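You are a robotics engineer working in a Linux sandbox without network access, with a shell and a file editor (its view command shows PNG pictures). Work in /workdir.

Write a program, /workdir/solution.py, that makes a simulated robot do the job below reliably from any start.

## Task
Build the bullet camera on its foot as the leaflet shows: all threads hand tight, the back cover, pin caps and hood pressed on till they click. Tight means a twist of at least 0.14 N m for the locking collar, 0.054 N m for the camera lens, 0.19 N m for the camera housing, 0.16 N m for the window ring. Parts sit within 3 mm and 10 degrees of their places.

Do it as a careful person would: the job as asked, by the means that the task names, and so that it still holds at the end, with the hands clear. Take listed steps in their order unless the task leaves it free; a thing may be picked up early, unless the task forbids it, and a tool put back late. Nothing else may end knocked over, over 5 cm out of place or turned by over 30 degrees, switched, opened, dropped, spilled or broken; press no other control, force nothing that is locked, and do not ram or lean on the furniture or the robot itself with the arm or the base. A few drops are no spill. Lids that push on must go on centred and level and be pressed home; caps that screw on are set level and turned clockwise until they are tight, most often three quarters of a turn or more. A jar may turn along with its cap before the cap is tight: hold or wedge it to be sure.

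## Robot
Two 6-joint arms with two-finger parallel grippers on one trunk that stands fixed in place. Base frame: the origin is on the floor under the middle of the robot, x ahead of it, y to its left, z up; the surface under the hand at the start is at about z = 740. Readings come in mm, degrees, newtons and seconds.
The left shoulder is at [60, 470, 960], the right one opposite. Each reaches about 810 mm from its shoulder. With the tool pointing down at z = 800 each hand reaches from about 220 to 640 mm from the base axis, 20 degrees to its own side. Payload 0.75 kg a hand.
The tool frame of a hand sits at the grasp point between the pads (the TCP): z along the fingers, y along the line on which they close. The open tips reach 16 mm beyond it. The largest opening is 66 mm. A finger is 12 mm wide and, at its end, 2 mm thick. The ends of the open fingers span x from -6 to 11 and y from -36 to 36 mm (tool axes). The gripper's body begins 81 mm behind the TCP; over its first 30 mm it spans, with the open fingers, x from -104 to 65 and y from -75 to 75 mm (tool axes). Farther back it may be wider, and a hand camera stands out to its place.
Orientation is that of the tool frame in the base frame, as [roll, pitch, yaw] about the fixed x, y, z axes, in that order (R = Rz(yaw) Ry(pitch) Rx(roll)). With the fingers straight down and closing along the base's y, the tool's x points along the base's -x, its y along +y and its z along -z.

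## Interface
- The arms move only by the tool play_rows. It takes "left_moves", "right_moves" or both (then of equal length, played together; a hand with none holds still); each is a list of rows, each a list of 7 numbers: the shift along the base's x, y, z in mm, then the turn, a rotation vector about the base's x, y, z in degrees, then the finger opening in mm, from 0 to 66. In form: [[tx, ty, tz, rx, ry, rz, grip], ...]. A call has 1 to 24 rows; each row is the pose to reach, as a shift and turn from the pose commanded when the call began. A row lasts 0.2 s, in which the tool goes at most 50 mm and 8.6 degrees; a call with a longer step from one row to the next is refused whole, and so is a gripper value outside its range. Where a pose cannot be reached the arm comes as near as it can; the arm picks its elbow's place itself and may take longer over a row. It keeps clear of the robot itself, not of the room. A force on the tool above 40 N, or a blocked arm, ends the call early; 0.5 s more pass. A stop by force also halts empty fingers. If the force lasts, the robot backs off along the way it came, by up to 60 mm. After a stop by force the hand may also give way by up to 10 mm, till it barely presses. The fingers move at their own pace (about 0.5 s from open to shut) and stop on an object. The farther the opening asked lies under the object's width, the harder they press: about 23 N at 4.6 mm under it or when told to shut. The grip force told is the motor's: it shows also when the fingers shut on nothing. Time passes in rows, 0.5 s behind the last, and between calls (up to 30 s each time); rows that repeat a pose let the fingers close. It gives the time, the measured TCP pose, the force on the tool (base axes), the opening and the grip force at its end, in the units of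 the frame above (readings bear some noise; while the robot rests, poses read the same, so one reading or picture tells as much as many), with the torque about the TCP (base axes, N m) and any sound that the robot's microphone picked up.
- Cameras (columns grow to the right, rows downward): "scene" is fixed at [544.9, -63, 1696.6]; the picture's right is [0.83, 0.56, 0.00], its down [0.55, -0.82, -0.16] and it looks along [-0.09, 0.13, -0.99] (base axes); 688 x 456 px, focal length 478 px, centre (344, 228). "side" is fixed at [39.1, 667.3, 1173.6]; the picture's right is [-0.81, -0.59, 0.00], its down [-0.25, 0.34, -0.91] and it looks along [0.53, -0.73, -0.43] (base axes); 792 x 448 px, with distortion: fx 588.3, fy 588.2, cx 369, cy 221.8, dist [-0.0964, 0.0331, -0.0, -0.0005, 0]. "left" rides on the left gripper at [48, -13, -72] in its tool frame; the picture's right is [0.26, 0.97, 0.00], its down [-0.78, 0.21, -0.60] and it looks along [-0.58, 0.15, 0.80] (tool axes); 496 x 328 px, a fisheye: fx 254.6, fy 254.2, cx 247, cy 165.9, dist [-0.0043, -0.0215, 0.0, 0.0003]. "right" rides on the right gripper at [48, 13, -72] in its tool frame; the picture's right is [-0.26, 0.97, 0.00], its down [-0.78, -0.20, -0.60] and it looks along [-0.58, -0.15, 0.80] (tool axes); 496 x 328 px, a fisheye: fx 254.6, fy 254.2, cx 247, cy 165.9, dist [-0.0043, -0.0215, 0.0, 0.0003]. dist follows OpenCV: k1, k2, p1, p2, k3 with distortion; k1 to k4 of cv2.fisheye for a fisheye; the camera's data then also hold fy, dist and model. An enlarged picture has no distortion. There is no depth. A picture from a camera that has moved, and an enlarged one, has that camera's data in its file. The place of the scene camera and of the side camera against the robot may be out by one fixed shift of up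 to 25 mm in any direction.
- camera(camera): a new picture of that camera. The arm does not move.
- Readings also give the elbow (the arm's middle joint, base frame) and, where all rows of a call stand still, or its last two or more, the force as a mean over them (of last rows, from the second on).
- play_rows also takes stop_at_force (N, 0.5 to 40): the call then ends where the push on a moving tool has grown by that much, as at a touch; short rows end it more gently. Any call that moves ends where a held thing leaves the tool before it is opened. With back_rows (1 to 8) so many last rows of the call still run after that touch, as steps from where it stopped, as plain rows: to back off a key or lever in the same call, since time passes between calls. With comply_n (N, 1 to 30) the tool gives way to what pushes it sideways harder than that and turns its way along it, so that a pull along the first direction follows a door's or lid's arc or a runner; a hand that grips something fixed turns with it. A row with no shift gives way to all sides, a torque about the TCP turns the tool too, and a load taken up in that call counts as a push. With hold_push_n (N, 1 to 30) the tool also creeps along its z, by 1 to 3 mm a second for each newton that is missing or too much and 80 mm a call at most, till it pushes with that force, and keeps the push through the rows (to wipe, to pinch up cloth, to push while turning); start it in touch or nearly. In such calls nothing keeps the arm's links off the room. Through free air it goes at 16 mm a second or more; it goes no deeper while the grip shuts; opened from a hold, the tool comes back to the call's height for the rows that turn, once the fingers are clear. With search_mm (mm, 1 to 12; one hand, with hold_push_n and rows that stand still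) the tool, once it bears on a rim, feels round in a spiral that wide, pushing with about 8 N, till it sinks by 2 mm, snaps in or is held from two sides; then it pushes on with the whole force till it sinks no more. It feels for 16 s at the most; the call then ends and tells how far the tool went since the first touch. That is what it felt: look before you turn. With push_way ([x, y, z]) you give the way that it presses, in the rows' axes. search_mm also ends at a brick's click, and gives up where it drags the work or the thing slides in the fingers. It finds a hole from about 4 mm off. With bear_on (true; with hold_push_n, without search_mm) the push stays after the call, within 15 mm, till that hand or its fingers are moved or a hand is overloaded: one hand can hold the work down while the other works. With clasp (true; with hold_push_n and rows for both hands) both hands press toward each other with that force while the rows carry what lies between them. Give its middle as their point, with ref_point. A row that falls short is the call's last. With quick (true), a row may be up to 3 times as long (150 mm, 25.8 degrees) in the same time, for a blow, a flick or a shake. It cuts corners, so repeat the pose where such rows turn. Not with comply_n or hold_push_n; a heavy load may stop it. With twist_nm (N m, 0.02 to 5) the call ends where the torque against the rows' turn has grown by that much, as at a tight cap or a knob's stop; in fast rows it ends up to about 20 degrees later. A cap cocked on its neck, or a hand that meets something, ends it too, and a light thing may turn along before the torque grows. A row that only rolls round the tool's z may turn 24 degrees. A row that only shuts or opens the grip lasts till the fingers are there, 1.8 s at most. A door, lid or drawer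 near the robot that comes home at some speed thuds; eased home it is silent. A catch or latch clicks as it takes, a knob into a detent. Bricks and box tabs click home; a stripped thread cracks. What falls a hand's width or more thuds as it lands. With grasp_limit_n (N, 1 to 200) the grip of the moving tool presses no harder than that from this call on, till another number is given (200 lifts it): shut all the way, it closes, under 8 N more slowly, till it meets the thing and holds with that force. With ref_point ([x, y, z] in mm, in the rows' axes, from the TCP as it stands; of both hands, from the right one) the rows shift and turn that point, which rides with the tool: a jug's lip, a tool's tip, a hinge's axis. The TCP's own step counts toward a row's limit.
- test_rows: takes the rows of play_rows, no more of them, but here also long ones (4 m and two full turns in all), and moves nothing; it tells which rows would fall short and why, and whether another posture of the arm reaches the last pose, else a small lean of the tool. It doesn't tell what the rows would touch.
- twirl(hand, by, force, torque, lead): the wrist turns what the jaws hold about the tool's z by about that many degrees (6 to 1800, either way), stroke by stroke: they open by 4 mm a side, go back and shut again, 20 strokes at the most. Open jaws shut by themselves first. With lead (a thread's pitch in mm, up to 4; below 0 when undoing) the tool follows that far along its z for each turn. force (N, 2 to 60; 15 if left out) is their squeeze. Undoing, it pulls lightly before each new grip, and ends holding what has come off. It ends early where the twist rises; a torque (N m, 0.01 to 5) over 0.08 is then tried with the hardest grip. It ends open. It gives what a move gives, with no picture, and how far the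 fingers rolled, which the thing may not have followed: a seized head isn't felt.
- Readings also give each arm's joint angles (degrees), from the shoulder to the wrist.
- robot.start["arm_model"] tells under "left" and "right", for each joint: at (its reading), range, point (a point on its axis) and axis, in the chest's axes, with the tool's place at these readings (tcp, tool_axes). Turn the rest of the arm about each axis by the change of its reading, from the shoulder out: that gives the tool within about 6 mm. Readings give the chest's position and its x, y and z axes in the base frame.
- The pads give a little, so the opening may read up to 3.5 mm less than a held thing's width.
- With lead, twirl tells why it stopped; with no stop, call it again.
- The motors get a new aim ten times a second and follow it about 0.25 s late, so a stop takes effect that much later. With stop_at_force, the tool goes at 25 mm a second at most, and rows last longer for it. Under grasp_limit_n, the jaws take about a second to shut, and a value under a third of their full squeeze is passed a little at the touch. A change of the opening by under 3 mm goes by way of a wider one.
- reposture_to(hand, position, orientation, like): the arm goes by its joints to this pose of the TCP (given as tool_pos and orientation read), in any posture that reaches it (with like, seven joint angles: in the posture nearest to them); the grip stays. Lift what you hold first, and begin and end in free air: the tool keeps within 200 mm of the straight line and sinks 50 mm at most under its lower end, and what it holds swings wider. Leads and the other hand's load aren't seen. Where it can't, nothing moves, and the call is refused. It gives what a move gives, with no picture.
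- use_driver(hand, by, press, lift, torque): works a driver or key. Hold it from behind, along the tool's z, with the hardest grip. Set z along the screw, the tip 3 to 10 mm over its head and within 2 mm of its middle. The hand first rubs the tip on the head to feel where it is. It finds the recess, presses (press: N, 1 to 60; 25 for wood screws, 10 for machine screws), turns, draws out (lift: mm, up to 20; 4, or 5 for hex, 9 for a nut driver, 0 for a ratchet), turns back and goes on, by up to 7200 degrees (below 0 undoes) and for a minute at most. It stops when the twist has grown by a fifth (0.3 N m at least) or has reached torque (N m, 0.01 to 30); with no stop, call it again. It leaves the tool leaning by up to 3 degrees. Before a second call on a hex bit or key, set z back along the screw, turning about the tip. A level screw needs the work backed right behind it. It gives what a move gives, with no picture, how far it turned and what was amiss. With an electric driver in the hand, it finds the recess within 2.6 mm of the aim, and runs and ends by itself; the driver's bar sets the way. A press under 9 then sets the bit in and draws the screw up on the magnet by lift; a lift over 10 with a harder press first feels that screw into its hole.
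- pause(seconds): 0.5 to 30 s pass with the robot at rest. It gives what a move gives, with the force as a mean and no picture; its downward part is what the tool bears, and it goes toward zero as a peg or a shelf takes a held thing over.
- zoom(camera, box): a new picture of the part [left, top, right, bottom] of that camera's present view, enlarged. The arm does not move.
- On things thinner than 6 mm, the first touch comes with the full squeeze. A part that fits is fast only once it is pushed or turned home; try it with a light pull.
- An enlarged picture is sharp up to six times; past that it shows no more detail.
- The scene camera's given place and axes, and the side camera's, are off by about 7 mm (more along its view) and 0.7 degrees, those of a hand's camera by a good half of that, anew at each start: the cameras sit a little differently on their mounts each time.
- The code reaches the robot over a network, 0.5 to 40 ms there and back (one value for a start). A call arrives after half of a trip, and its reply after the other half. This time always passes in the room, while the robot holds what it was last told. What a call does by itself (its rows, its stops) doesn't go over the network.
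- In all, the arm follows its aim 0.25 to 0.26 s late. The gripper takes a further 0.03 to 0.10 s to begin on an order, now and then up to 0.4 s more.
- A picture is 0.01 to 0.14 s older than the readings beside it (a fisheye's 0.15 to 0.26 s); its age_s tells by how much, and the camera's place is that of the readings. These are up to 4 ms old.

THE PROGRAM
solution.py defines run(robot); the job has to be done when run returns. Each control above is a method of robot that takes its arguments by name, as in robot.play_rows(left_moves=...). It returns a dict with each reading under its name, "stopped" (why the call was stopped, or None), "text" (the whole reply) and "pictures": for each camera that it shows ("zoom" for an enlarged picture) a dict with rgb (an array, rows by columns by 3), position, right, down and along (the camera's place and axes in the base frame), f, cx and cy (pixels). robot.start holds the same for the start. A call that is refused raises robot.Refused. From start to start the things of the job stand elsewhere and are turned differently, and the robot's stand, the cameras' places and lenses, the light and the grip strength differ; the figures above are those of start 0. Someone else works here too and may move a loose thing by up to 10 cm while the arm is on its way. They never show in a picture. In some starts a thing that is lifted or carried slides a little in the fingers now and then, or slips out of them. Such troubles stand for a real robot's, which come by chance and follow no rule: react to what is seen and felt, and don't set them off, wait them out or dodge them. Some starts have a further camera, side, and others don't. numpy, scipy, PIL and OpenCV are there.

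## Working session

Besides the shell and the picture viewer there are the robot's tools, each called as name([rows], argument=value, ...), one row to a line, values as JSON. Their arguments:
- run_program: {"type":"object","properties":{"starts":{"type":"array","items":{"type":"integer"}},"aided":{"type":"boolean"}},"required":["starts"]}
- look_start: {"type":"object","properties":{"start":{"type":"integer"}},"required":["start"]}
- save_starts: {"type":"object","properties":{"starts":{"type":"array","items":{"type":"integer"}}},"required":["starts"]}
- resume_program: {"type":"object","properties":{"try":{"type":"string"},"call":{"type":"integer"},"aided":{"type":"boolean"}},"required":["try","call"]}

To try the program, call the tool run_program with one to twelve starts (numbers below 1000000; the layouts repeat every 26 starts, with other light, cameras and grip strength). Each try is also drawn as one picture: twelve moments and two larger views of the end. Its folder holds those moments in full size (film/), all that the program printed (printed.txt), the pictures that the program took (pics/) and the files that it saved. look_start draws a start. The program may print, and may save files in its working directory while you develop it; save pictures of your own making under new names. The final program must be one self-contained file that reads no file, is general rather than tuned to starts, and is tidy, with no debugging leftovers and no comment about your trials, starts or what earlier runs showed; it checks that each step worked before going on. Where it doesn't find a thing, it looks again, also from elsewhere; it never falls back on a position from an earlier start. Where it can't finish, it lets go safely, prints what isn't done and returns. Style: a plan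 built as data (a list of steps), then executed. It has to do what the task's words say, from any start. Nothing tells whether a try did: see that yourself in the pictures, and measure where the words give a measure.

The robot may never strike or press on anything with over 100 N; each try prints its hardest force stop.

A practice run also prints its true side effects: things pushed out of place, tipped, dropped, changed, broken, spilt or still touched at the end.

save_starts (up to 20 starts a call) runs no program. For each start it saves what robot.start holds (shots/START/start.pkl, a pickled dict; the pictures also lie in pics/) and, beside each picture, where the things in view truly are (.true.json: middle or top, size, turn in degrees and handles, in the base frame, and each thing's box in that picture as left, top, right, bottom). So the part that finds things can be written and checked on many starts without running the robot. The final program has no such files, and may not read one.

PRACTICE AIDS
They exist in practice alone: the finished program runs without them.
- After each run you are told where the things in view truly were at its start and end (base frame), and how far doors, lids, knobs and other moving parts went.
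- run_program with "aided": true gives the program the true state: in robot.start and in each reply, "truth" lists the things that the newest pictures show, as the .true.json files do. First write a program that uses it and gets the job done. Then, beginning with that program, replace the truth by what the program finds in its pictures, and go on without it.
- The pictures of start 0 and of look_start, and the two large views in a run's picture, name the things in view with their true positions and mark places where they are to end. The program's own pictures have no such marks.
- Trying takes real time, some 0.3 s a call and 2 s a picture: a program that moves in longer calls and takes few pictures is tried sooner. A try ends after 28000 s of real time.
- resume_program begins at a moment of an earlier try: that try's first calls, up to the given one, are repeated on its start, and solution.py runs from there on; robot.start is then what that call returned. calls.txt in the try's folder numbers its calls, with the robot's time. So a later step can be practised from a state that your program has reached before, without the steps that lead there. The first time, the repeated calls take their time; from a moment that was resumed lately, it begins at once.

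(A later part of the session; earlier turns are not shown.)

```bash
cd /workdir && cat src/a_maths.py src/c_parts.py src/h_arm.py
```

```text
"""Build the bullet camera on its foot, in the order of the leaflet.

Lengths are in mm, angles in degrees, poses are 4 x 4 matrices.
"""
import contextlib
import functools
import itertools
import re
from dataclasses import dataclass

import cv2
import numpy as np
from scipy.spatial import ConvexHull
from scipy.spatial.distance import cdist
from scipy.spatial.transform import Rotation

cv2.setNumThreads(1)


# ---------------------------------------------------------------- poses

UP = np.array([0.0, 0.0, 1.0])
norm = np.linalg.norm


def unit(v):
    v = np.asarray(v, float)
    return v / (norm(v, axis=-1, keepdims=True) + 1e-12)


def rot(vector):
    return cv2.Rodrigues(np.radians(np.asarray(vector, float)))[0]


def rotvec(R):
    return np.degrees(Rotation.from_matrix(R[:3, :3]).as_rotvec())


def pose(p=(0, 0, 0), R=None):
    T = np.eye(4)
    T[:3, 3] = p
    if R is not None:
        T[:3, :3] = R
    return T


def turn(x=0.0, y=0.0, z=0.0):
    return pose(R=rot([x, y, z]))


def lift(z):
    return pose((0, 0, z))


def inv(T):
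    return pose(-T[:3, :3].T @ T[:3, 3], T[:3, :3].T)


def apply(T, points):
    return np.asarray(points, float) @ T[:3, :3].T + T[:3, 3]


def apply_all(poses, points):
    return points @ np.swapaxes(poses[..., :3, :3], -1, -2) + poses[..., None, :3, 3]


def nudged(T, step):
    """T shifted by step[:3] and turned about its own origin by step[3:], both in outer axes."""
    return pose(T[:3, 3] + step[:3], rot(step[3:]) @ T[:3, :3])


def gap(A, B):
    """The step that nudges A into B."""
    return np.r_[B[:3, 3] - A[:3, 3], rotvec(B[:3, :3] @ A[:3, :3].T)]


def swing(a, b):
    """The shortest turn that takes direction a to direction b."""
    axis = np.cross(a, b)
    if norm(axis) < 1e-9:
        axis = np.cross(a, [0.6, 0.8, 0.0]) + np.cross(a, [0.0, 0.0, 0.1])
    return rot(unit(axis) * angle(a, b))


def angle(a, b):
    return float(np.degrees(np.arccos(np.clip(unit(a) @ unit(b), -1, 1))))


def wrap(a, period=360.0):
    return (a + period / 2) % period - period / 2


def yaw_of(T):
    return float(np.degrees(np.arctan2(T[1, 0] - T[0, 1], T[0, 0] + T[1, 1])))
# ---------------------------------------------------------------- the kit
# A part's frame has z along its axis, from its lowest face up. The kit's frame lies on the mat
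# under the foot, with x towards the leaflet.

CREASE, HIDDEN = "crease", "hidden"
PINS = ((0, -17), (0, 17))
MAT = (-210, 110), (-300, 300)
TABLE = -10.0


def tube(r, z0, z1, bore=0.0, mark=()):
    return [(bore, z0), (r, z0), (r, z1, *mark), (bore, z1, *mark)]


def foot_shape():
    s = Shape().box((-28, 28), (-28, 28), (0, 7), edges=False)
    s.lathe([(0, 7), (12, 7), (12, 29.7), (9.9, 30, HIDDEN), (9.9, 40.5, HIDDEN), (9.4, 42, CREASE), (0, 42)])
    corners = [(4.3, 6.3, 42), (-4.3, 6.3, 42), (-4.3, -6.3, 42), (4.3, -6.3, 42)]
    for i, at in enumerate(itertools.product((-20, 20), repeat=2)):
        s.circle(2.25, 7.2, at).line(corners[i - 1], corners[i])
    return s


def cover_shape():
    s = Shape().box((-4, 4), (-6, 6), (0, 25))
    s.lathe([(0, 25), (27.8, 25), (27.8, 25.3, HIDDEN), (28, 25.4), (28, 30, CREASE), (24.7, 30, HIDDEN), (24.7, 39), (23, 41), (0, 41)])
    for at in PINS:
        s.lathe([(0, 41), (1.5, 41), (1.5, 73.5), (0.5, 76), (0, 76)], at)
    return s


def board_shape():
    s = Shape().lathe(tube(22.3, 0, 1.6))
    for at in PINS:
        s.circle(1.95, 1.6, at)
    return s


def power_shape():
    s = board_shape().box((-9, 9), (-7, 7), (1.6, 10.1))
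    for x in (-5.7, 5.7):
        s.line((x, -7, 10.3), (x, 7, 10.3))
    return s


def infrared_shape():
    s = board_shape().lathe([(9, 1.6), (12, 1.6, CREASE), (12, 8.6, CREASE), (9, 8.6, CREASE)])
    for a in np.radians([middle + off for middle in (0, 180) for off in (-50, -25, 0, 25, 50)]):
        s.lathe([(*corner, HIDDEN) for corner in tube(2.5, 1.6, 7)], (17 * np.cos(a), 17 * np.sin(a)))
    return s


def hood_shape():
    s = Shape().lathe([(28.7, 0), (31.25, 0), (31.25, 28.5), (25.65, 28.5, CREASE), (25.65, 26.3), (28.7, 26.3, HIDDEN)])
    arc = np.radians(np.linspace(-84, 84, 9))
    rim = np.c_[np.cos(arc), np.sin(arc), 0 * arc]
    top = 32.8, 40.3, 44.3, 46.6, 47.2, 46.6, 44.3, 40.3, 32.8
    for i in range(8):
        s.block([r * rim[j] + UP * z for r in (28.9, 31.2) for j in (i, i + 1) for z in (28.5, top[j] - 0.1)])
        for r, side in ((31.4, 1), (28.7, -1)):
            s.line(*(r * rim[j] + UP * top[j] for j in (i, i + 1)), (side * unit(rim[i] + rim[i + 1]), UP))
    return s


def kit_shape():
    s = Shape(2.5).box(*MAT, (TABLE, 0), edges=False)
    corners = [(MAT[0][i], MAT[1][j], 0) for i, j in ((0, 0), (1, 0), (1, 1), (0, 1))]
    for i in range(4):
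        s.line(corners[i - 1], corners[i])
    for (x, y), (a, b), height in NESTS:
        s.box((x - a, x + a), (y - b, y + b), (0, height))
    for y in (223, 247):
        s.box((14, 76), (y - 3, y + 3), (0, 8))
    return s


def stands_shape():
    s = Shape()
    for kind in ("power", "sensor", "infrared"):
        s.lathe(tube(20, 0, 8), STANDS[kind][:2])
    return s


STANDS = {"seal": (45, 231, 8), "power": (-45, 235, 8), "sensor": (-135, 235, 8), "infrared": (-135, 155, 8)}
NESTS = (((0, 0), (36.5, 36.5), 7.2), ((20, 125), (10.2, 12.2), 14.0), ((-75, -85), (12.2, 12.2), 5.2))

SHAPES = {
    "kit": kit_shape(),
    "stands": stands_shape(),
    "foot": foot_shape(),
    "collar": Shape().lathe([(10.3, 0), (14.9, 0), (14.9, 12, CREASE), (10.3, 12, CREASE)]),
    "cover": cover_shape(),
    "seal": Shape().lathe(tube(28, 0, 4, 25.2)),
    "power": power_shape(),
    "sensor": board_shape().lathe([(6.3, 1.6), (9, 1.6, CREASE), (9, 9.6, CREASE), (7.1, 10, CREASE)]),
    "infrared": infrared_shape(),
    "spacer": Shape(0.8).lathe([(1.95, 0), (4.65, 0), (4.65, 10.7, CREASE), (2.6, 11, HIDDEN), (1.95, 10.3, CREASE)]),
    "cap": Shape(0.8).lathe([(0, 0), (4.45, 0), (4.45, 11.1, CREASE), (3.6, 12), (0, 12)]).ring(4.45, 8.5)
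    .circle(1.95, 0, faces=((0, -1), (0, -1))),
    "lens": Shape(1).lathe([(0, 0), (5.9, 0), (5.9, 6, HIDDEN), (8, 6), (8, 25), (7, 26), (0, 26)]).ring(8.1, 13.2, 14.4),
    "housing": Shape(2).lathe([(25, 0), (28, 0), (28, 53.4, CREASE), (27.4, 54), (26, 54, HIDDEN), (25, 53, CREASE)]),
    "window": Shape().lathe([(0, 0), (24.5, 0), (24.5, 7, HIDDEN), (28, 7), (28, 15.5, CREASE), (27.5, 16),
                             (21.2, 16, CREASE), (21.2, 14, CREASE), (0, 14)]),
    "hood": hood_shape(),
}
# ---------------------------------------------------------------- one arm

PLAY = np.array([0.31, 0.88, 0.45, 0.14, 0.11, 0.29])   # how far friction lets each joint trail its aim
DROOP = np.array([0, 0.165, 0.19, 0.5, 0.5, 0])         # degrees of sag for each N m
GIVE = np.array([0.165, 0.165, 0.19, 0.5, 0.5, 1.0])
GRIND = np.array([7, 24, 9, 2, 2, 1.3])
SPREAD, DOUBT, EFFORT, LIMIT, SLACK, TWIST, UPRIGHT = 0.45, 0.1 * PLAY, 0.03, 0.07, 0.06, 0.05, 1.3
CHANCE = np.vstack([np.zeros(6), np.random.default_rng(0).normal(size=(400, 6))])


class Trouble(Exception):
    """A step did not work out."""


class Lost(Trouble):
    """A part is not where it was thought to be."""


class Arm:
    """Moves one arm in the kit's frame, allowing for the sag and the play of its joints."""

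    def __init__(self, robot, hand, sounds):
        self.robot, self.hand, self.side = robot, hand, 1 if hand == "left" else -1
        self.shoulder = pose((60, 470 * self.side, 960))
        self.sounds = sounds
        self.note(robot.start)
        self.lens = robot.start["pictures"][hand]
        self.mount0 = inv(self.read) @ inv(self.shoulder) @ camera_pose(self.lens)
        self.model = Calibration(self.side, self.shoulder, self.mount0)
        self.command = forward(self.q - self.sag(self.q), self.side)[0]
        self.steady = self.command          # the same, but left alone when the joints' leads are guessed anew
        self.park = inverse(inv(self.shoulder) @ tool_pose((330, 440 * self.side, 1020), 0, 0), self.side)
        self.opening = WIDEST
        self.held, self.hold = None, None   # the part in the fingers, and its pose in the tool's frame
        self.span = 0.0                     # how wide it is between them

    def note(self, reply):
        self.reply = reply
        self.sounds += re.findall("snap|pop", reply.get("heard") or "")
        R = Rotation.from_euler("xyz", self.reading("orientation"), degrees=True).as_matrix()
        self.read = inv(self.shoulder) @ pose(self.reading("tool_pos"), R)
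        self.q = inverse(self.read, self.side)
        self.joints = self.reading("joint angles")[[0, 1, 3, 4, 5, 6]]
        self.width = float(self.reading("grip_width"))

    def reading(self, name):
        return np.array(self.reply[f"{self.hand}_{name}"], float)

    def sag(self, q):
        return DROOP * loads(q, self.side)

    @property
    def T(self):
        return self.model.tool(self.q)

    @property
    def lead(self):
        """How far each joint's aim is ahead of the joint, its sag aside."""
        return inverse(self.command, self.side) - self.joints + self.sag(self.joints)

    def assume(self, lead):
        """Take these for the joints' leads, and the command that goes with them for the present one."""
        self.command = forward(self.joints - self.sag(self.joints) + lead, self.side)[0]

    def play(self, commands, **options):
        """Play commanded poses (from the shoulder) as rows."""
        poses = []
        for A, B in zip([self.command, *commands], commands):
            step = gap(A, B)
            count = int(max(norm(step[:3]) / 48, norm(step[3:]) / 8.3)) + 1
            poses += [nudged(A, step * (i + 1) / count) for i in range(count)]
        for first in range(0, len(poses), 24):
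            rows = [[*map(float, gap(self.command, T)), float(self.opening)] for T in poses[first:first + 24]]
            self.note(self.robot.play_rows(**{f"{self.hand}_moves": rows}, **options))
            self.steady = nudged(self.steady, np.array(rows[-1][:6]))
            self.command = poses[first:first + 24][-1]
            if self.reply["stopped"]:
                self.command = self.steady = self.read
            if self.held and (self.width < self.span - 5 or "left the tool" in (self.reply["stopped"] or "")):
                part, self.held = self.held, None
                raise Lost(f"the {part.kind} left the fingers")
            if self.reply["stopped"]:
                raise Trouble(f"the {self.hand} arm was stopped")

    def shift(self, *steps, **options):
        """Rows that only shift, each given from the present command in the kit's axes."""
        self.play([pose(self.model.base[:3, :3].T @ step) @ self.command for step in steps], **options)

    def grip(self, opening, **options):
        self.opening = opening
        self.play([self.command], **options)

    def close(self, squeeze):
        """Shut the fingers; an arm that is still being pulled upwards would rise as they touch."""
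        self.opening = 0
        self.play([self.command if self.lead[1] > 0 else self.bearing(self.q, 0.6)], grasp_limit_n=squeeze)

    def take(self, part, span):
        """Note that the fingers have shut on a part, and so have centred it and squared it to themselves."""
        sides = span == KINDS[part.kind].width
        middle = lift(KINDS[part.kind].height if sides else length(part.kind) / 2)
        T = inv(self.T) @ part.T @ middle
        square = swing(T[:3, 2], T[:3, 2] * ((1, 0, 1) if sides else (0, 1, 0)))
        self.held, self.span, self.hold = part, span, pose(T[:3, 3] * (1, 0, 1), square @ T[:3, :3]) @ inv(middle)

    def aims(self, path, lead, start):
        """Commands that take the joints along a path, each pulled through its play; and the last leads."""
        aims = []
        for before, q in zip([start, *path], path):
            lead = np.clip(lead + 6 * (q - before), -PLAY, PLAY)
            aims.append(q - self.sag(q) + lead)
        return list(forward(np.array(aims), self.side)[0]), lead

    def follow(self, path, pace=1.0):
        """Go through free air along a path of joint readings, gathering speed and losing it gently."""
        path = np.array([self.q, *path])
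        dense = np.vstack([np.linspace(a, b, 12, endpoint=False) for a, b in zip(path, path[1:])] + [path[-1:]])
        poses = forward(dense, self.side)[0]
        steps = np.array([gap(A, B) for A, B in zip(poses, poses[1:])])
        lengths = np.maximum(norm(steps[:, :3], axis=1) / 34, norm(steps[:, 3:], axis=1) / 6.5)
        way = np.r_[0, np.cumsum(lengths + 1e-9)]
        count = int(np.ceil(way[-1] / pace)) + 2
        speed = np.minimum(np.minimum(np.arange(1, count + 1), np.arange(count, 0, -1)), 3)
        marks = np.cumsum(speed) / speed.sum() * way[-1]
        rows = np.stack([np.interp(marks, way, joint) for joint in dense.T], 1)
        commands, lead = self.aims(list(rows), np.clip(self.lead, -PLAY, PLAY), self.q)
        commands[-2] = commands[-2] @ turn(z=2 * self.side * np.copysign(1, lead[5]))  # too small a last turn is ignored
        self.play(commands)
        self.assume(np.where(np.abs(lead) < PLAY, np.clip(self.lead, -PLAY, PLAY), lead))

    def glide(self, goal, pace=1.0):
        """Go through free air on a straight line."""
        start = self.T
        step = gap(start, goal)
        count = int(norm(step[:3]) / 8) + 1
        self.follow([self.model.joints(nudged(start, step * (i + 1) / count)) for i in range(count)], pace)

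    def miss(self, goal, point=GRIP):
        return goal - apply(self.T, point)

    def nudge(self, goal, point=GRIP, band=(-0.5, 0.5), free=True, touching=False):
        """One small shift, chosen so that with the joints' play a point of the tool comes nearest the goal.

        Any height within the band round the goal will do. In free air the joints' answer corrects their
        leads; in touch, what they have beyond their play is taken to bear on the work.
        """
        T, axes, places = forward(self.q, self.side)
        moves = np.radians(np.cross(axes, apply(T, point) - places)) @ self.model.base[:3, :3].T
        per_mm = np.linalg.inv(np.c_[moves, axes])[:3]
        lead = np.clip(self.lead, -PLAY, PLAY) if touching else self.lead
        leads = lead + SPREAD * (CHANCE[:32, :3] @ per_mm) + CHANCE[32:64] * DOUBT
        miss = self.miss(goal, point) - UP * ((self.lead - lead) @ moves)[2]
        wanted = miss + UP * np.clip(-miss[2], *band)
        ways = np.array(list(itertools.product((-1, 0, 1), repeat=3)))
        seeds = (ways * (PLAY[:3] + np.abs(wanted @ per_mm)[:3]) - lead[:3]) @ np.linalg.inv(per_mm[:, :3])
        for spread in (2, 1.2, 0.6, 0.25):
            shifts = (seeds[:, None] + spread * CHANCE[:400 // len(seeds), :3] * (1, 1, 2)).reshape(-1, 3)
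            pulled = leads + (shifts @ per_mm)[:, None]
            moved = pulled - np.clip(pulled, -PLAY, PLAY)
            off = moved @ moves - miss
            off[..., 2] = UPRIGHT * (off[..., 2] - np.clip(off[..., 2], *band))
            costs = (np.square(off).sum(2) + EFFORT * np.square(moved).sum(2)).mean(1)
            costs += TWIST * np.square((moved @ axes).mean(1)).sum(1)
            costs += SLACK * np.square(np.minimum(pulled[..., 1].mean(1) - PLAY[1] + 0.2, 0))
            seeds = shifts[np.argsort(costs)[:max(1, len(seeds) // 4)]]
        before = self.joints
        self.shift(seeds[0], seeds[0])
        if free:
            self.recall_leads(self.joints - before)
        return self.miss(goal, point)

    def recall_leads(self, moved):
        """In free air, a joint that has just moved trails its aim by its play, and none trails it by more."""
        likely = np.where(np.abs(moved) > 0.15, np.sign(moved) * PLAY, np.clip(self.lead, -PLAY, PLAY))
        self.assume(likely + np.clip(0.65 * (self.lead - likely), -LIMIT, LIMIT))

    def settle(self, goal, point=GRIP, across=0.4, band=(-1, 1), tries=14):
        """Nudge till the point is that near the goal sideways, and within the band in height."""
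        for i in range(tries + 1):
            miss = self.miss(goal, point)
            if norm(miss[:2]) < across * (1 + 0.06 * i) and band[0] - 0.03 * i < -miss[2] < band[1] + 0.03 * i:
                dbg("settled", i, -miss)
                return True
            if i < tries:
                self.nudge(goal, point, np.add(band, (0.5, -0.5)))
        dbg("unsettled", -miss)
        return False

    def lower(self, goal, point=GRIP, sweep=0.0, tries=3):
        """Come down to the goal, feeling sweep to all sides where it sticks; returns the height that is left."""
        left, stalls = -self.miss(goal, point)[2], 0
        across = np.degrees(np.arctan2(*self.T[1::-1, 1]))
        top = lowest = left
        for i in range(int(left / 1.2) + 2 * tries + 2):
            if left < 0.7 or stalls > tries:
                break
            aside = sweep * rot(UP * (across + 160 * stalls))[:, 0] * (stalls > 0)
            depth = 1.3 + 1.5 * stalls / tries if stalls else min(left, 2.5)
            before, joints = left, self.joints
            self.nudge(goal + aside + UP * (left - depth), point, (-1, 0), free=False, touching=stalls > 0)
            left = -self.miss(goal, point)[2]
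            starting = i < 4 and left > top - 0.8
            if starting or left > lowest + 0.7 or before - left > depth + 0.5:
                self.recall_leads(self.joints - joints)
            dbg("lower", stalls, -self.miss(goal, point), self.reading("force"))
            stalls = 0 if starting or lowest - left > 0.35 + 0.2 * (stalls > 0) else stalls + 1
            lowest = min(lowest, left)
        return left

    def bearing(self, q, force, point=GRIP):
        """The command under which the arm stays at q and pushes down with that force."""
        T, axes, places = forward(q, self.side)
        torque = (axes * np.cross(apply(T, point) - places, -0.001 * force * UP)).sum(1)
        return forward(q - self.sag(q) + GIVE * torque + PLAY * np.tanh(torque / (0.02 * GRIND)), self.side)[0]

    def view(self, around=None, size=40.0):
        """A picture of the hand's camera, enlarged round a point of the kit's frame if one is given."""
        if around is None:
            picture = self.robot.camera(camera=self.hand)["pictures"][self.hand]
        else:
            lens = self.lens
            point = apply(inv(self.T @ self.model.mount), around)
            limits = np.array(lens["rgb"].shape[1::-1])
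            half = float(np.clip(lens["f"] * size / norm(point), 28, limits.min() / 2))
            middle = np.clip(project(lens, point), half, limits - half)
            box = [float(v) for v in (*(middle - half), *(middle + half))]
            picture = self.robot.zoom(camera=self.hand, box=box)["pictures"]["zoom"]
        self.read = inv(self.shoulder) @ camera_pose(picture) @ inv(self.mount0)
        self.q = inverse(self.read, self.side)
        view = View(picture, self.T @ self.model.mount, [(gripper_shape(round(self.width + bool(self.held)), 0.6), self.T)])
        view.q, view.width = self.q, self.width
        return view

    def skeleton(self, q):
        """Points along the forearm and in the gripper, at each of these joint readings."""
        T, _, places = forward(q, self.side)
        forearm = np.linspace(places[..., 2, :], places[..., 3, :], 6, axis=-2)
        return apply(self.model.base, np.concatenate([forearm, apply_all(T, GRIPPER_CORE)], -2))

    def sight_fingers(self):
        """Learn from the fingers' edges how the camera sits on the gripper."""
        view = self.view(apply(self.T, (0, 0, -2)), 50)
        view.screens, shape, mount = [], finger_edges(self.width), self.model.mount
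        doubt = self.model.covariance[18:, 18:] + np.diag([1, 1, 1, 0.1, 0.1, 0.1]) ** 2
        found = []
        for depth in (0, -5, 5, -10, 10):
            view.T = mount @ lift(depth)
            found.append(locate(view, shape, doubt, 14, (12, 9, 6, 4, 3, 2.5, 2, 2)))
            if found[-1].share > 0.8:
                break
        best = max(found, key=lambda f: f.share)
        if best.share > 0.55:
            self.model.mounts_seen.append((best.T, best.weight / 2))
            self.model.learn()
        return best
```

```bash
cd /workdir && cat src/l_fitting.py src/m_plan.py src/z_run.py
```

```text
# ---------------------------------------------------------------- putting parts on

@dataclass(frozen=True)
class Step:
    """One part of the leaflet. Heights are those of the part's lowest face over the mat."""
    kind: str
    finish: str                             # "slide", "click" or "screw"
    seat: float
    entry: float                            # where it first has to be centred
    free: float                             # how far down the fingers bring it
    onto: tuple                             # the parts by which it is centred
    slack: float = 0.6                      # how well, in mm
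    at: tuple = (0, 0)
    pitch: float = 0.0
    squeeze: float = 0.0                    # N with which the fingers slip at about twice the twist that is asked
    button: tuple = ()                      # where on the part a fingertip presses it home


class Strokes:
    """Turns a part about its upright axis with a leaning hand.

    The foot is loose in its nest, so a stroke must never rise. It is rehearsed in free air, piece
    by piece, and each piece is trimmed by what it missed; on the part it runs a little lower.
    """

    def __init__(self, step, arm, tilt, first, last):
        self.step, self.arm, self.tilt = step, arm, tilt
        self.yaws = np.linspace(first, last, (first - last) // 7 + 2)
        self.advance = 0.85 * step.pitch * (first - last) / 360
        self.trims = np.zeros((4, 3))

    def tools(self, point):
        return np.array([pose(point) @ grasp_pose(0, yaw, self.tilt) for yaw in self.yaws])

    def swing(self, point, gripping):
        """One swing forward; returns the share of it that was made."""
        arm = self.arm
        path = arm.model.joints(self.tools(point))
        turning = path[:, 1].argmin()
        cuts = np.unique([0, len(path) - 1] + [cut for cut in (min(turning, 3), turning) if 1 < cut < len(path) - 2])
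        commands, _ = arm.aims(list(path), PLAY * np.sign(path[1] - path[0]), path[0])
        arm.command = arm.steady
        for first, last, trim in zip(cuts, cuts[1:], self.trims):
            shift = pose(arm.model.base[:3, :3].T @ (trim - 2.5 * gripping * UP))
            arm.play([shift @ command for command in commands[first + 1:last + 1]])
            miss = arm.miss(point)
            dbg("swing", gripping, first, last, -miss, trim, arm.width, arm.reading("moment")[2])
            trim += np.r_[0.3 * miss[:2], min(miss[2] + 1, 0)] if gripping else 0.8 * miss
            if gripping and miss[2] < -3:
                break
        return last / cuts[-1]

    def swing_back(self, point):
        tools, trim = self.tools(point)[::-1], self.trims[-1]
        tools[:, :3, 3] += np.linspace(0, 1, len(tools))[:, None] * trim
        path = self.arm.model.joints(tools)
        self.arm.follow(list(path[min(norm(path - self.arm.q, axis=1).argmin() + 1, len(path) - 1):]), pace=1.2)
        trim += 0.5 * np.clip(self.arm.miss(point), -3, 3)

    def rehearse(self, point):
        self.arm.steady = self.arm.command
        for _ in range(2):
            self.swing(point, gripping=False)
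            self.swing_back(point)

    def make(self, point):
        """Grip the part at that point of its axis, turn it and swing back; returns the share of a stroke that was made."""
        arm, kind, share = self.arm, self.step.kind, 0
        if not arm.settle(point, across=1.3, band=(-1.2, 1.2)):
            raise Trouble(f"the fingers do not get to the {kind}")
        arm.close(self.step.squeeze)
        if abs(arm.width - KINDS[kind].width) < 3.5 and abs(arm.miss(point)[2]) < 4:
            share = self.swing(point, gripping=True)
        arm.grip(opening_for(kind, 9))
        if share:
            self.swing_back(point)
        return share


class Builder(Handler):
    """Puts the parts on, one by one."""

    placed = None                           # the part that lies on the camera and is not yet fast

    def sight_stack(self, arm, step, point, size):
        """Look at a point near the foot with both hands; returns the pictures and the foot's pose for this arm."""
        arm.shift(np.zeros(3))
        own, side = views = [arm.view(point, size), self.other(arm).view(point - 12 * UP, size + 12)]
        side.screens += own.screens
        side.slop = 2.5, 2.5
        parts, shape = [p for p in self.parts if p.fitted and p.kind in step.onto], Shape()
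        for part in parts:
            shape.include(part.shape, inv(parts[-1].T) @ part.T)
        for search in (4, 10):
            found = fit(shape, views, parts[-1].T, (search / 3, search / 3, 0.8, 0.4, 0.4, 1), search, self.screens(*parts))
            if found.share > 0.6:
                break
        side.T = pose(-found.shifts[1]) @ side.T
        own.slop = side.slop = 0.03, 1.2
        dbg("stack", shape, found, parts[-1].T, views)
        if found.share < 0.4:
            raise Trouble("the camera's body is not where it was")
        seen = found.T @ inv(parts[-1].T) @ self.site
        site = pose((*seen[:2, 3], 0)) @ turn(z=yaw_of(seen))
        for part in self.parts:
            if part.fitted or part is self.placed:
                part.T = site @ inv(self.site) @ part.T
        self.site = site
        return views, seen

    def sight_placed(self, arm, step):
        """Look at the part that lies on the camera; returns the foot's pose, and the part's pose on the foot."""
        part = self.placed
        views, foot = self.sight_stack(arm, step, part.middle - UP * 4, 40 + 0.2 * length(part.kind))
        T, others = foot @ inv(self.site) @ part.T, self.screens(part)
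        sigma = 0.8, 0.8, 2, 2, 2, 2 if KINDS[part.kind].symmetry else 0.01
        found = fit(part.shape, views, T, sigma, 2, others)
        if found.share < 0.6:
            heights = np.arange(step.seat - 2, step.entry + 2, 0.5)[:, None]
            _, T = match(part.kind, views, T[:3, :3], apply(foot, (*step.at, 0) + UP * heights), others, 4)
            found = max(found, fit(part.shape, views, T, sigma, 2, others), key=lambda f: f.share)
        dbg("placed", part.kind, found, part.T, views)
        if found.share < 0.4:
            raise Lost(f"the {part.kind} is not where it was put")
        part.T = self.site @ inv(foot) @ found.T
        return foot, inv(foot) @ found.T

    def next_leg(self, step, parts, relay=False):
        """The cheapest next carry for any of those parts on its way to the step's seat."""
        seat = self.site @ pose((*step.at, step.seat))
        finish = holds(self.arms, step.kind, lift(step.free - step.seat) @ seat, self.terrain(*parts),
                       step.entry - step.free + 20, spares=[4], climb=0).costs
        finish[:, :len(TILTS)] += np.select([TILTS >= 15, abs(TILTS + 32) < 15], [0, 6], np.inf)[:, None]
        return min((self.plan(part, seat, finish, relay) for part in parts), key=lambda leg: leg.cost)

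    def loose(self, *kinds):
        return [p for p in self.parts if not p.fitted and p.kind in (kinds or KINDS)]

    def make_way(self, parts):
        """A carry that takes off a neighbour which keeps the fingers from one of those parts."""
        legs = []
        for part, other in itertools.product(parts, self.loose()):
            if other is not part and other.kind not in STANDS and norm(other.middle - part.middle) < 170:
                freed = self.holds(part, part.T, self.terrain(part, other)).costs.min()
                if np.isfinite(freed):
                    legs.append((freed, self.next_leg(last_step(other.kind), [other], relay=True)))
        leg = min(legs, key=lambda option: option[0] + option[1].cost, default=(0, None))[1]
        if leg is None or not np.isfinite(leg.cost):
            raise Trouble(f"no hand can take the {parts[0].kind}")
        return leg

    def next_clearing(self):
        """A carry that moves out a part which the growing camera would put out of reach; None if there is no such part."""
        legs, shut_in = [], []
        for part in self.loose(*set(KINDS) - set(STANDS)):
            step = last_step(part.kind)
            stack = [Part(s.kind, self.site @ pose((*s.at, s.seat))) for s in PLAN[:PLAN.index(step)]]
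            later = self.holds(part, part.T, Terrain([p for p in self.parts if p is not part] + stack, self.clutter)).costs.min()
            if later > 8 and later >= self.holds(part, part.T, self.terrain(part)).costs.min() + 4:
                legs.append(self.next_leg(step, [part], relay=True))
                shut_in += [part] * (not np.isfinite(legs[-1].cost))
        if len(legs) > len(shut_in):
            return min(legs, key=lambda leg: leg.cost)
        with contextlib.suppress(Trouble):
            return self.make_way(shut_in) if shut_in else None

    def clear_ahead(self):
        for _ in range(10):
            leg = self.next_clearing()
            if leg is None:
                return
            dbg("plan", leg)
            if self.pick(leg):
                self.set_down(leg.arm, leg.goal)

    def fetch(self, step):
        """Get a part into a hand that can put it on; returns the arm and the part's seat on the foot."""
        parts = self.loose(step.kind)
        if not parts:
            raise Lost(f"no {step.kind} is in sight")
        for _ in range(9):
            leg = self.next_leg(step, parts)
            if not np.isfinite(leg.cost):
                leg = self.make_way(parts)
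            dbg("plan", leg)
            if self.pick(leg):
                if leg.last:
                    return leg.arm, inv(self.site) @ leg.goal
                self.set_down(leg.arm, leg.goal)
        raise Trouble(f"the {step.kind} could not be brought into a fit grasp")

    def hover(self, arm, step, seat):
        """Hold the part level over its entry; returns the pose of its seat as seen."""
        part, goal = arm.held, self.site @ seat
        for i in range(4):
            tools = [lift(z - step.seat) @ goal @ inv(arm.hold) for z in (step.entry + 12, step.free)]
            if not within_limits(arm, np.array(tools), 4):
                raise Trouble(f"the {part.kind} has turned too far in the fingers")
            self.travel(arm, tools[0])
            self.watch(arm, tools)
            if i == 0:
                self.sight(arm)
            views, foot = self.sight_stack(arm, step, goal[:3, 3] + UP * (step.entry - step.seat), 32 + 0.4 * length(part.kind))
            self.measure_held(arm, views)
            goal = foot @ seat
            if norm(gap(part.T, goal)[3:]) < 1.8 + 0.4 * i:
                break
        return goal

    def insert(self, arm, step, seat):
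        """Lead the held part in, down to where the fingers may leave it; returns the pose of its seat as seen."""
        part = arm.held
        for _ in range(6):
            goal = self.hover(arm, step, seat)
            point, entry = arm.hold[:3, 3], goal[:3, 3] + UP * (step.entry - step.seat)
            arm.settle(entry + 7 * UP, point, across=1.5, band=(-3, 6), tries=5)
            arm.settle(entry + 3 * UP, point, across=step.slack, band=(-1.5, 1.5))
            left = arm.lower(goal[:3, 3] + UP * (step.free - step.seat), point, sweep=1.2, tries=8)
            views, foot = self.sight_stack(arm, step, apply(arm.T, point), 48)
            self.measure_held(arm, views)
            off = gap(foot @ seat, part.T)
            dbg("inserted", left, off)
            if off[2] < min(step.free + 2.5, step.entry - 0.4) - step.seat and norm(off[:2]) < 2.5 and norm(off[3:5]) < 7:
                return foot @ seat
            arm.glide(lift(step.entry - step.seat - off[2] + 8) @ arm.T)
        raise Trouble(f"the {step.kind} does not go in")

    @property
    def caught(self):
        return self.sounds[-1:] == ["snap"]

    def click(self, arm, goal, point, most):
        """Press straight down with a point of the tool, harder and harder, till a catch is heard."""
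        for force in range(3, most + 1, 3):
            if not self.caught:
                q = arm.model.joints(pose(arm.miss(goal, point) * (1, 1, 0)) @ arm.T)
                arm.play([arm.bearing(q, force, point)] * 3)
                dbg("press", force, -arm.miss(goal, point), arm.reading("force"), self.sounds)
        arm.play([arm.bearing(arm.q, 1.5, point)] * 2)

    def press(self, step):
        """Press the placed part home with the shut fingertips."""
        part, terrain = self.placed, self.terrain()
        rows = (TILTS >= 15) & (TILTS <= 45)
        poses = (pose(apply(part.T, step.button)) @ TURNS[rows] @ pose(GRIP - TIP)).reshape(-1, 4, 4)
        costs = [np.maximum(strain(arm, poses), strain(arm, lift(20) @ poses)) + 12 * (1 + poses[:, 2, 2])
                 + 20 * (terrain.room(lift(1.5) @ poses, 0) == 0) for arm in self.arms]
        hand, best = np.unravel_index(np.argmin(costs), np.shape(costs))
        arm = self.arms[hand]
        arm.grip(0, grasp_limit_n=FULL)
        self.travel(arm, lift(12) @ poses[best])
        self.watch(arm, [arm.T, poses[best]])
        foot, placed = self.sight_placed(arm, step)
        point = apply(foot @ placed, step.button)
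        arm.settle(point + 3 * UP, TIP, across=0.7, band=(-1.5, 1.5))
        arm.lower(point - UP, TIP, tries=1)
        self.click(arm, point, TIP, 21)
        arm.glide(lift(15) @ arm.T)
        arm.grip(opening_for(part.kind))
        return arm

    def stroke_plan(self, step):
        """The longest strokes round the placed part that an arm can make with ease."""
        terrain, options = self.terrain(self.placed), []
        poses = pose(self.site[:3, 3]) @ lift(step.seat + KINDS[step.kind].height) @ TURNS
        for arm, (tilt, row) in itertools.product(self.arms, zip(TILTS, poses)):
            if 10 <= tilt <= 45:
                costs = np.maximum(strain(arm, row), strain(arm, lift(14) @ row))
                fine = costs < 4.2
                room = terrain.room(row[fine], opening_for(step.kind, 9))
                costs[fine] += 3 * (room < 3)
                fine[fine] = room > 0
                for first, count in itertools.product(np.flatnonzero(fine), range(4, 12)):
                    span = (first - np.arange(count + 1)) % len(YAWS)
                    if fine[span].all():
                        worth = count - 0.7 * costs[span].mean() - 0.7 * costs[span].max() - (tilt / 25) ** 2
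                        options.append((worth, arm, tilt, YAWS[first], YAWS[first] - 10 * count))
        if not options:
            raise Trouble(f"no hand can turn the {step.kind}")
        return Strokes(step, *max(options, key=lambda option: option[0])[1:])

    def screw(self, step):
        """Turn the placed part in strokes till it sinks no more and the fingers slip on it."""
        part, height, strokes = self.placed, KINDS[step.kind].height, self.stroke_plan(step)
        arm, point, advance = strokes.arm, apply(part.T, UP * height), strokes.advance
        dbg("strokes", arm.hand, strokes.tilt, strokes.yaws[0], strokes.yaws[-1])
        arm.opening = opening_for(step.kind, 9)
        self.travel(arm, strokes.tools(point + 12 * UP)[0])
        self.watch(arm, strokes.tools(point))
        strokes.rehearse(point + 12 * UP)
        arm.glide(strokes.tools(point + 3 * UP)[0])
        before, made, idle = np.inf, 0, 0
        for _ in range(20):
            foot, placed = self.sight_placed(arm, step)
            left = placed[2, 3] - step.seat
            part.T = self.site @ lift(placed[2, 3])
            idle = idle + made * advance if before - left < 0.4 * made * advance else 0
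            dbg("thread", left, idle)
            if idle > 0.7 and left < 0.5 or idle > 1.5 and left < 1.2 or idle > 3:
                break
            depths = np.clip(np.arange(0, 0.8, advance), 0, max(left, 0))
            before, made = left, sum(strokes.make(apply(foot @ placed, UP * (height - depth))) for depth in depths)
        arm.glide(within_reach(arm, lift(length(part.kind) - height + 15) @ arm.T))
        if left > 1.2 or idle < 0.7:
            raise Trouble(f"the {part.kind} does not run down its thread")

    def bring(self, step):
        """Fetch a part, lead it in and let go of it."""
        arm, seat = self.fetch(step)
        part = arm.held
        self.sounds.clear()
        goal = self.insert(arm, step, seat)
        if step.finish == "click" and KINDS[step.kind].width > 20:
            self.click(arm, goal[:3, 3], arm.hold[:3, 3], 15)
        self.let_go(arm, 8, 14)
        self.placed = part
        part.T = self.site @ seat @ lift(0 if step.finish == "slide" or self.caught else step.free - step.seat)
        return arm

    def put_on(self, step):
        """Do one step of the leaflet, or what is left of it."""
        arm = self.bring(step) if self.placed is None else self.face_stack(step)
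        part = self.placed
        _, placed = self.sight_placed(arm, step)
        if step.finish == "click" and not self.caught:
            _, placed = self.sight_placed(self.press(step), step)
        off = gap(pose((*step.at, step.seat)), placed)
        if step.finish == "screw":
            self.screw(step)
        elif norm(off[:3]) > 2.5 or step.finish == "click" and not self.caught and off[2] > 0.5:
            self.placed = None if step.finish == "slide" else part
            raise Trouble(f"the {part.kind} is not down on its seat")
        part.T = self.site @ pose((*step.at, step.seat)) @ turn(z=yaw_of(placed))
        part.fitted, self.placed = True, None

    def face_stack(self, step):
        """Bring both hands to where they see the step's place; returns the nearer one."""
        point = self.site[:3, 3] + UP * step.seat
        arm = min(self.arms, key=lambda arm: norm(arm.model.base[:3, 3] - point))
        arm.opening = WIDEST
        eye = within_reach(arm, eye_pose(arm, point + 20 * UP, 190, heading(arm, point), 29, 25))
        self.travel(arm, eye)
        self.watch(arm, [eye])
        self.sight(arm)
        return arm

    def recover(self, step, attempt):
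        """After a mishap: empty the hands, and find out anew where everything is."""
        for arm in sorted(self.arms, key=lambda arm: arm.T[2, 3]):
            if arm.held:
                self.put_aside(arm)
            else:
                arm.grip(max(opening_for(step.kind, 8), int(arm.width)))
            self.park(arm)
        if self.placed is None or attempt > 1:
            lying_on_camera = [p for p in self.parts if not p.fitted and p.T[2, 3] > 20]
            self.placed = None
            self.survey(attempt)
            if step.kind in self.missing() or lying_on_camera:
                self.seek_on_stack(step)

    def seek_on_stack(self, step):
        """See whether the step's part lies on the camera."""
        self.parts = [p for p in self.parts if p.fitted or p.T[2, 3] < 20]
        self.placed = Part(step.kind, self.site @ pose((*step.at, step.free)))
        self.parts.append(self.placed)
        try:
            self.sight_placed(self.face_stack(step), step)
        except Lost:
            self.parts.remove(self.placed)
            self.placed = None
# ---------------------------------------------------------------- the job

BODY = ("foot", "collar", "cover")
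PLAN = [
    Step("collar", "screw", seat=30, entry=42, free=36, onto=("foot",), slack=0.4, pitch=1.5, squeeze=19),
    Step("cover", "click", seat=26, entry=42, free=28, onto=("foot", "collar"), slack=0.3, button=(0, 0, 41)),
    Step("seal", "slide", seat=56, entry=67, free=60.5, onto=BODY),
    Step("power", "slide", seat=67, entry=102, free=75, onto=BODY),
    Step("spacer", "slide", seat=68.6, entry=102, free=86, onto=BODY, at=PINS[0]),
    Step("spacer", "slide", seat=68.6, entry=102, free=86, onto=BODY, at=PINS[1]),
    Step("sensor", "slide", seat=79.6, entry=102, free=83, onto=BODY),
    Step("spacer", "slide", seat=81.2, entry=102, free=90, onto=BODY, at=PINS[0]),
    Step("spacer", "slide", seat=81.2, entry=102, free=90, onto=BODY, at=PINS[1]),
    Step("lens", "screw", seat=83.8, entry=89.6, free=86.5, onto=("sensor",), slack=0.3, pitch=1, squeeze=14),
    Step("infrared", "slide", seat=92.4, entry=109.8, free=95, onto=BODY, slack=0.5),
    Step("cap", "click", seat=94.5, entry=102, free=96.5, onto=BODY, at=PINS[0], slack=0.5, button=(0, 0, 12)),
    Step("cap", "click", seat=94.5, entry=102, free=96.5, onto=BODY, at=PINS[1], slack=0.5, button=(0, 0, 12)),
    Step("housing", "screw", seat=60.4, entry=106.5, free=64.3, onto=BODY, slack=0.8, pitch=1.5, squeeze=14),
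    Step("window", "screw", seat=108.7, entry=114.4, free=112.3, onto=("housing",), slack=0.4, pitch=1.5, squeeze=12),
    Step("hood", "click", seat=98.5, entry=124.7, free=101.5, onto=("housing", "window"), slack=0.4, button=(-28.4, 0, 28.5)),
]
ATTEMPTS = 6


def last_step(kind):
    return [step for step in PLAN if step.kind == kind][-1]


def carry_out(builder, step):
    """Do a step, and after a mishap sort things out and try again."""
    for attempt in range(ATTEMPTS):
        try:
            if attempt:
                builder.recover(step, attempt)
            if step is PLAN[0]:
                builder.clear_ahead()
            return builder.put_on(step)
        except (Trouble, builder.robot.Refused) as trouble:
            print(f"{step.kind}: {trouble}")
            dbg("TROUBLE", trouble)
    raise Trouble(f"the {step.kind} could not be put on")


def leave(builder):
    """Lay down what the hands hold, and take them away from the work."""
    for arm in builder.arms:
        with contextlib.suppress(Trouble, builder.robot.Refused):
            if arm.held:
                builder.put_aside(arm)
            builder.park(arm)
def run(robot):
    builder, to_do = Builder(robot), list(PLAN)
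    try:
        builder.find_kit()
        builder.survey()
        while to_do:
            carry_out(builder, to_do[0])
            to_do.pop(0)
        print("The camera is built.")
    except (Trouble, robot.Refused) as trouble:
        print(f"Stopped: {trouble}. Not put on: {', '.join(step.kind for step in to_do)}.")
    leave(builder)
```

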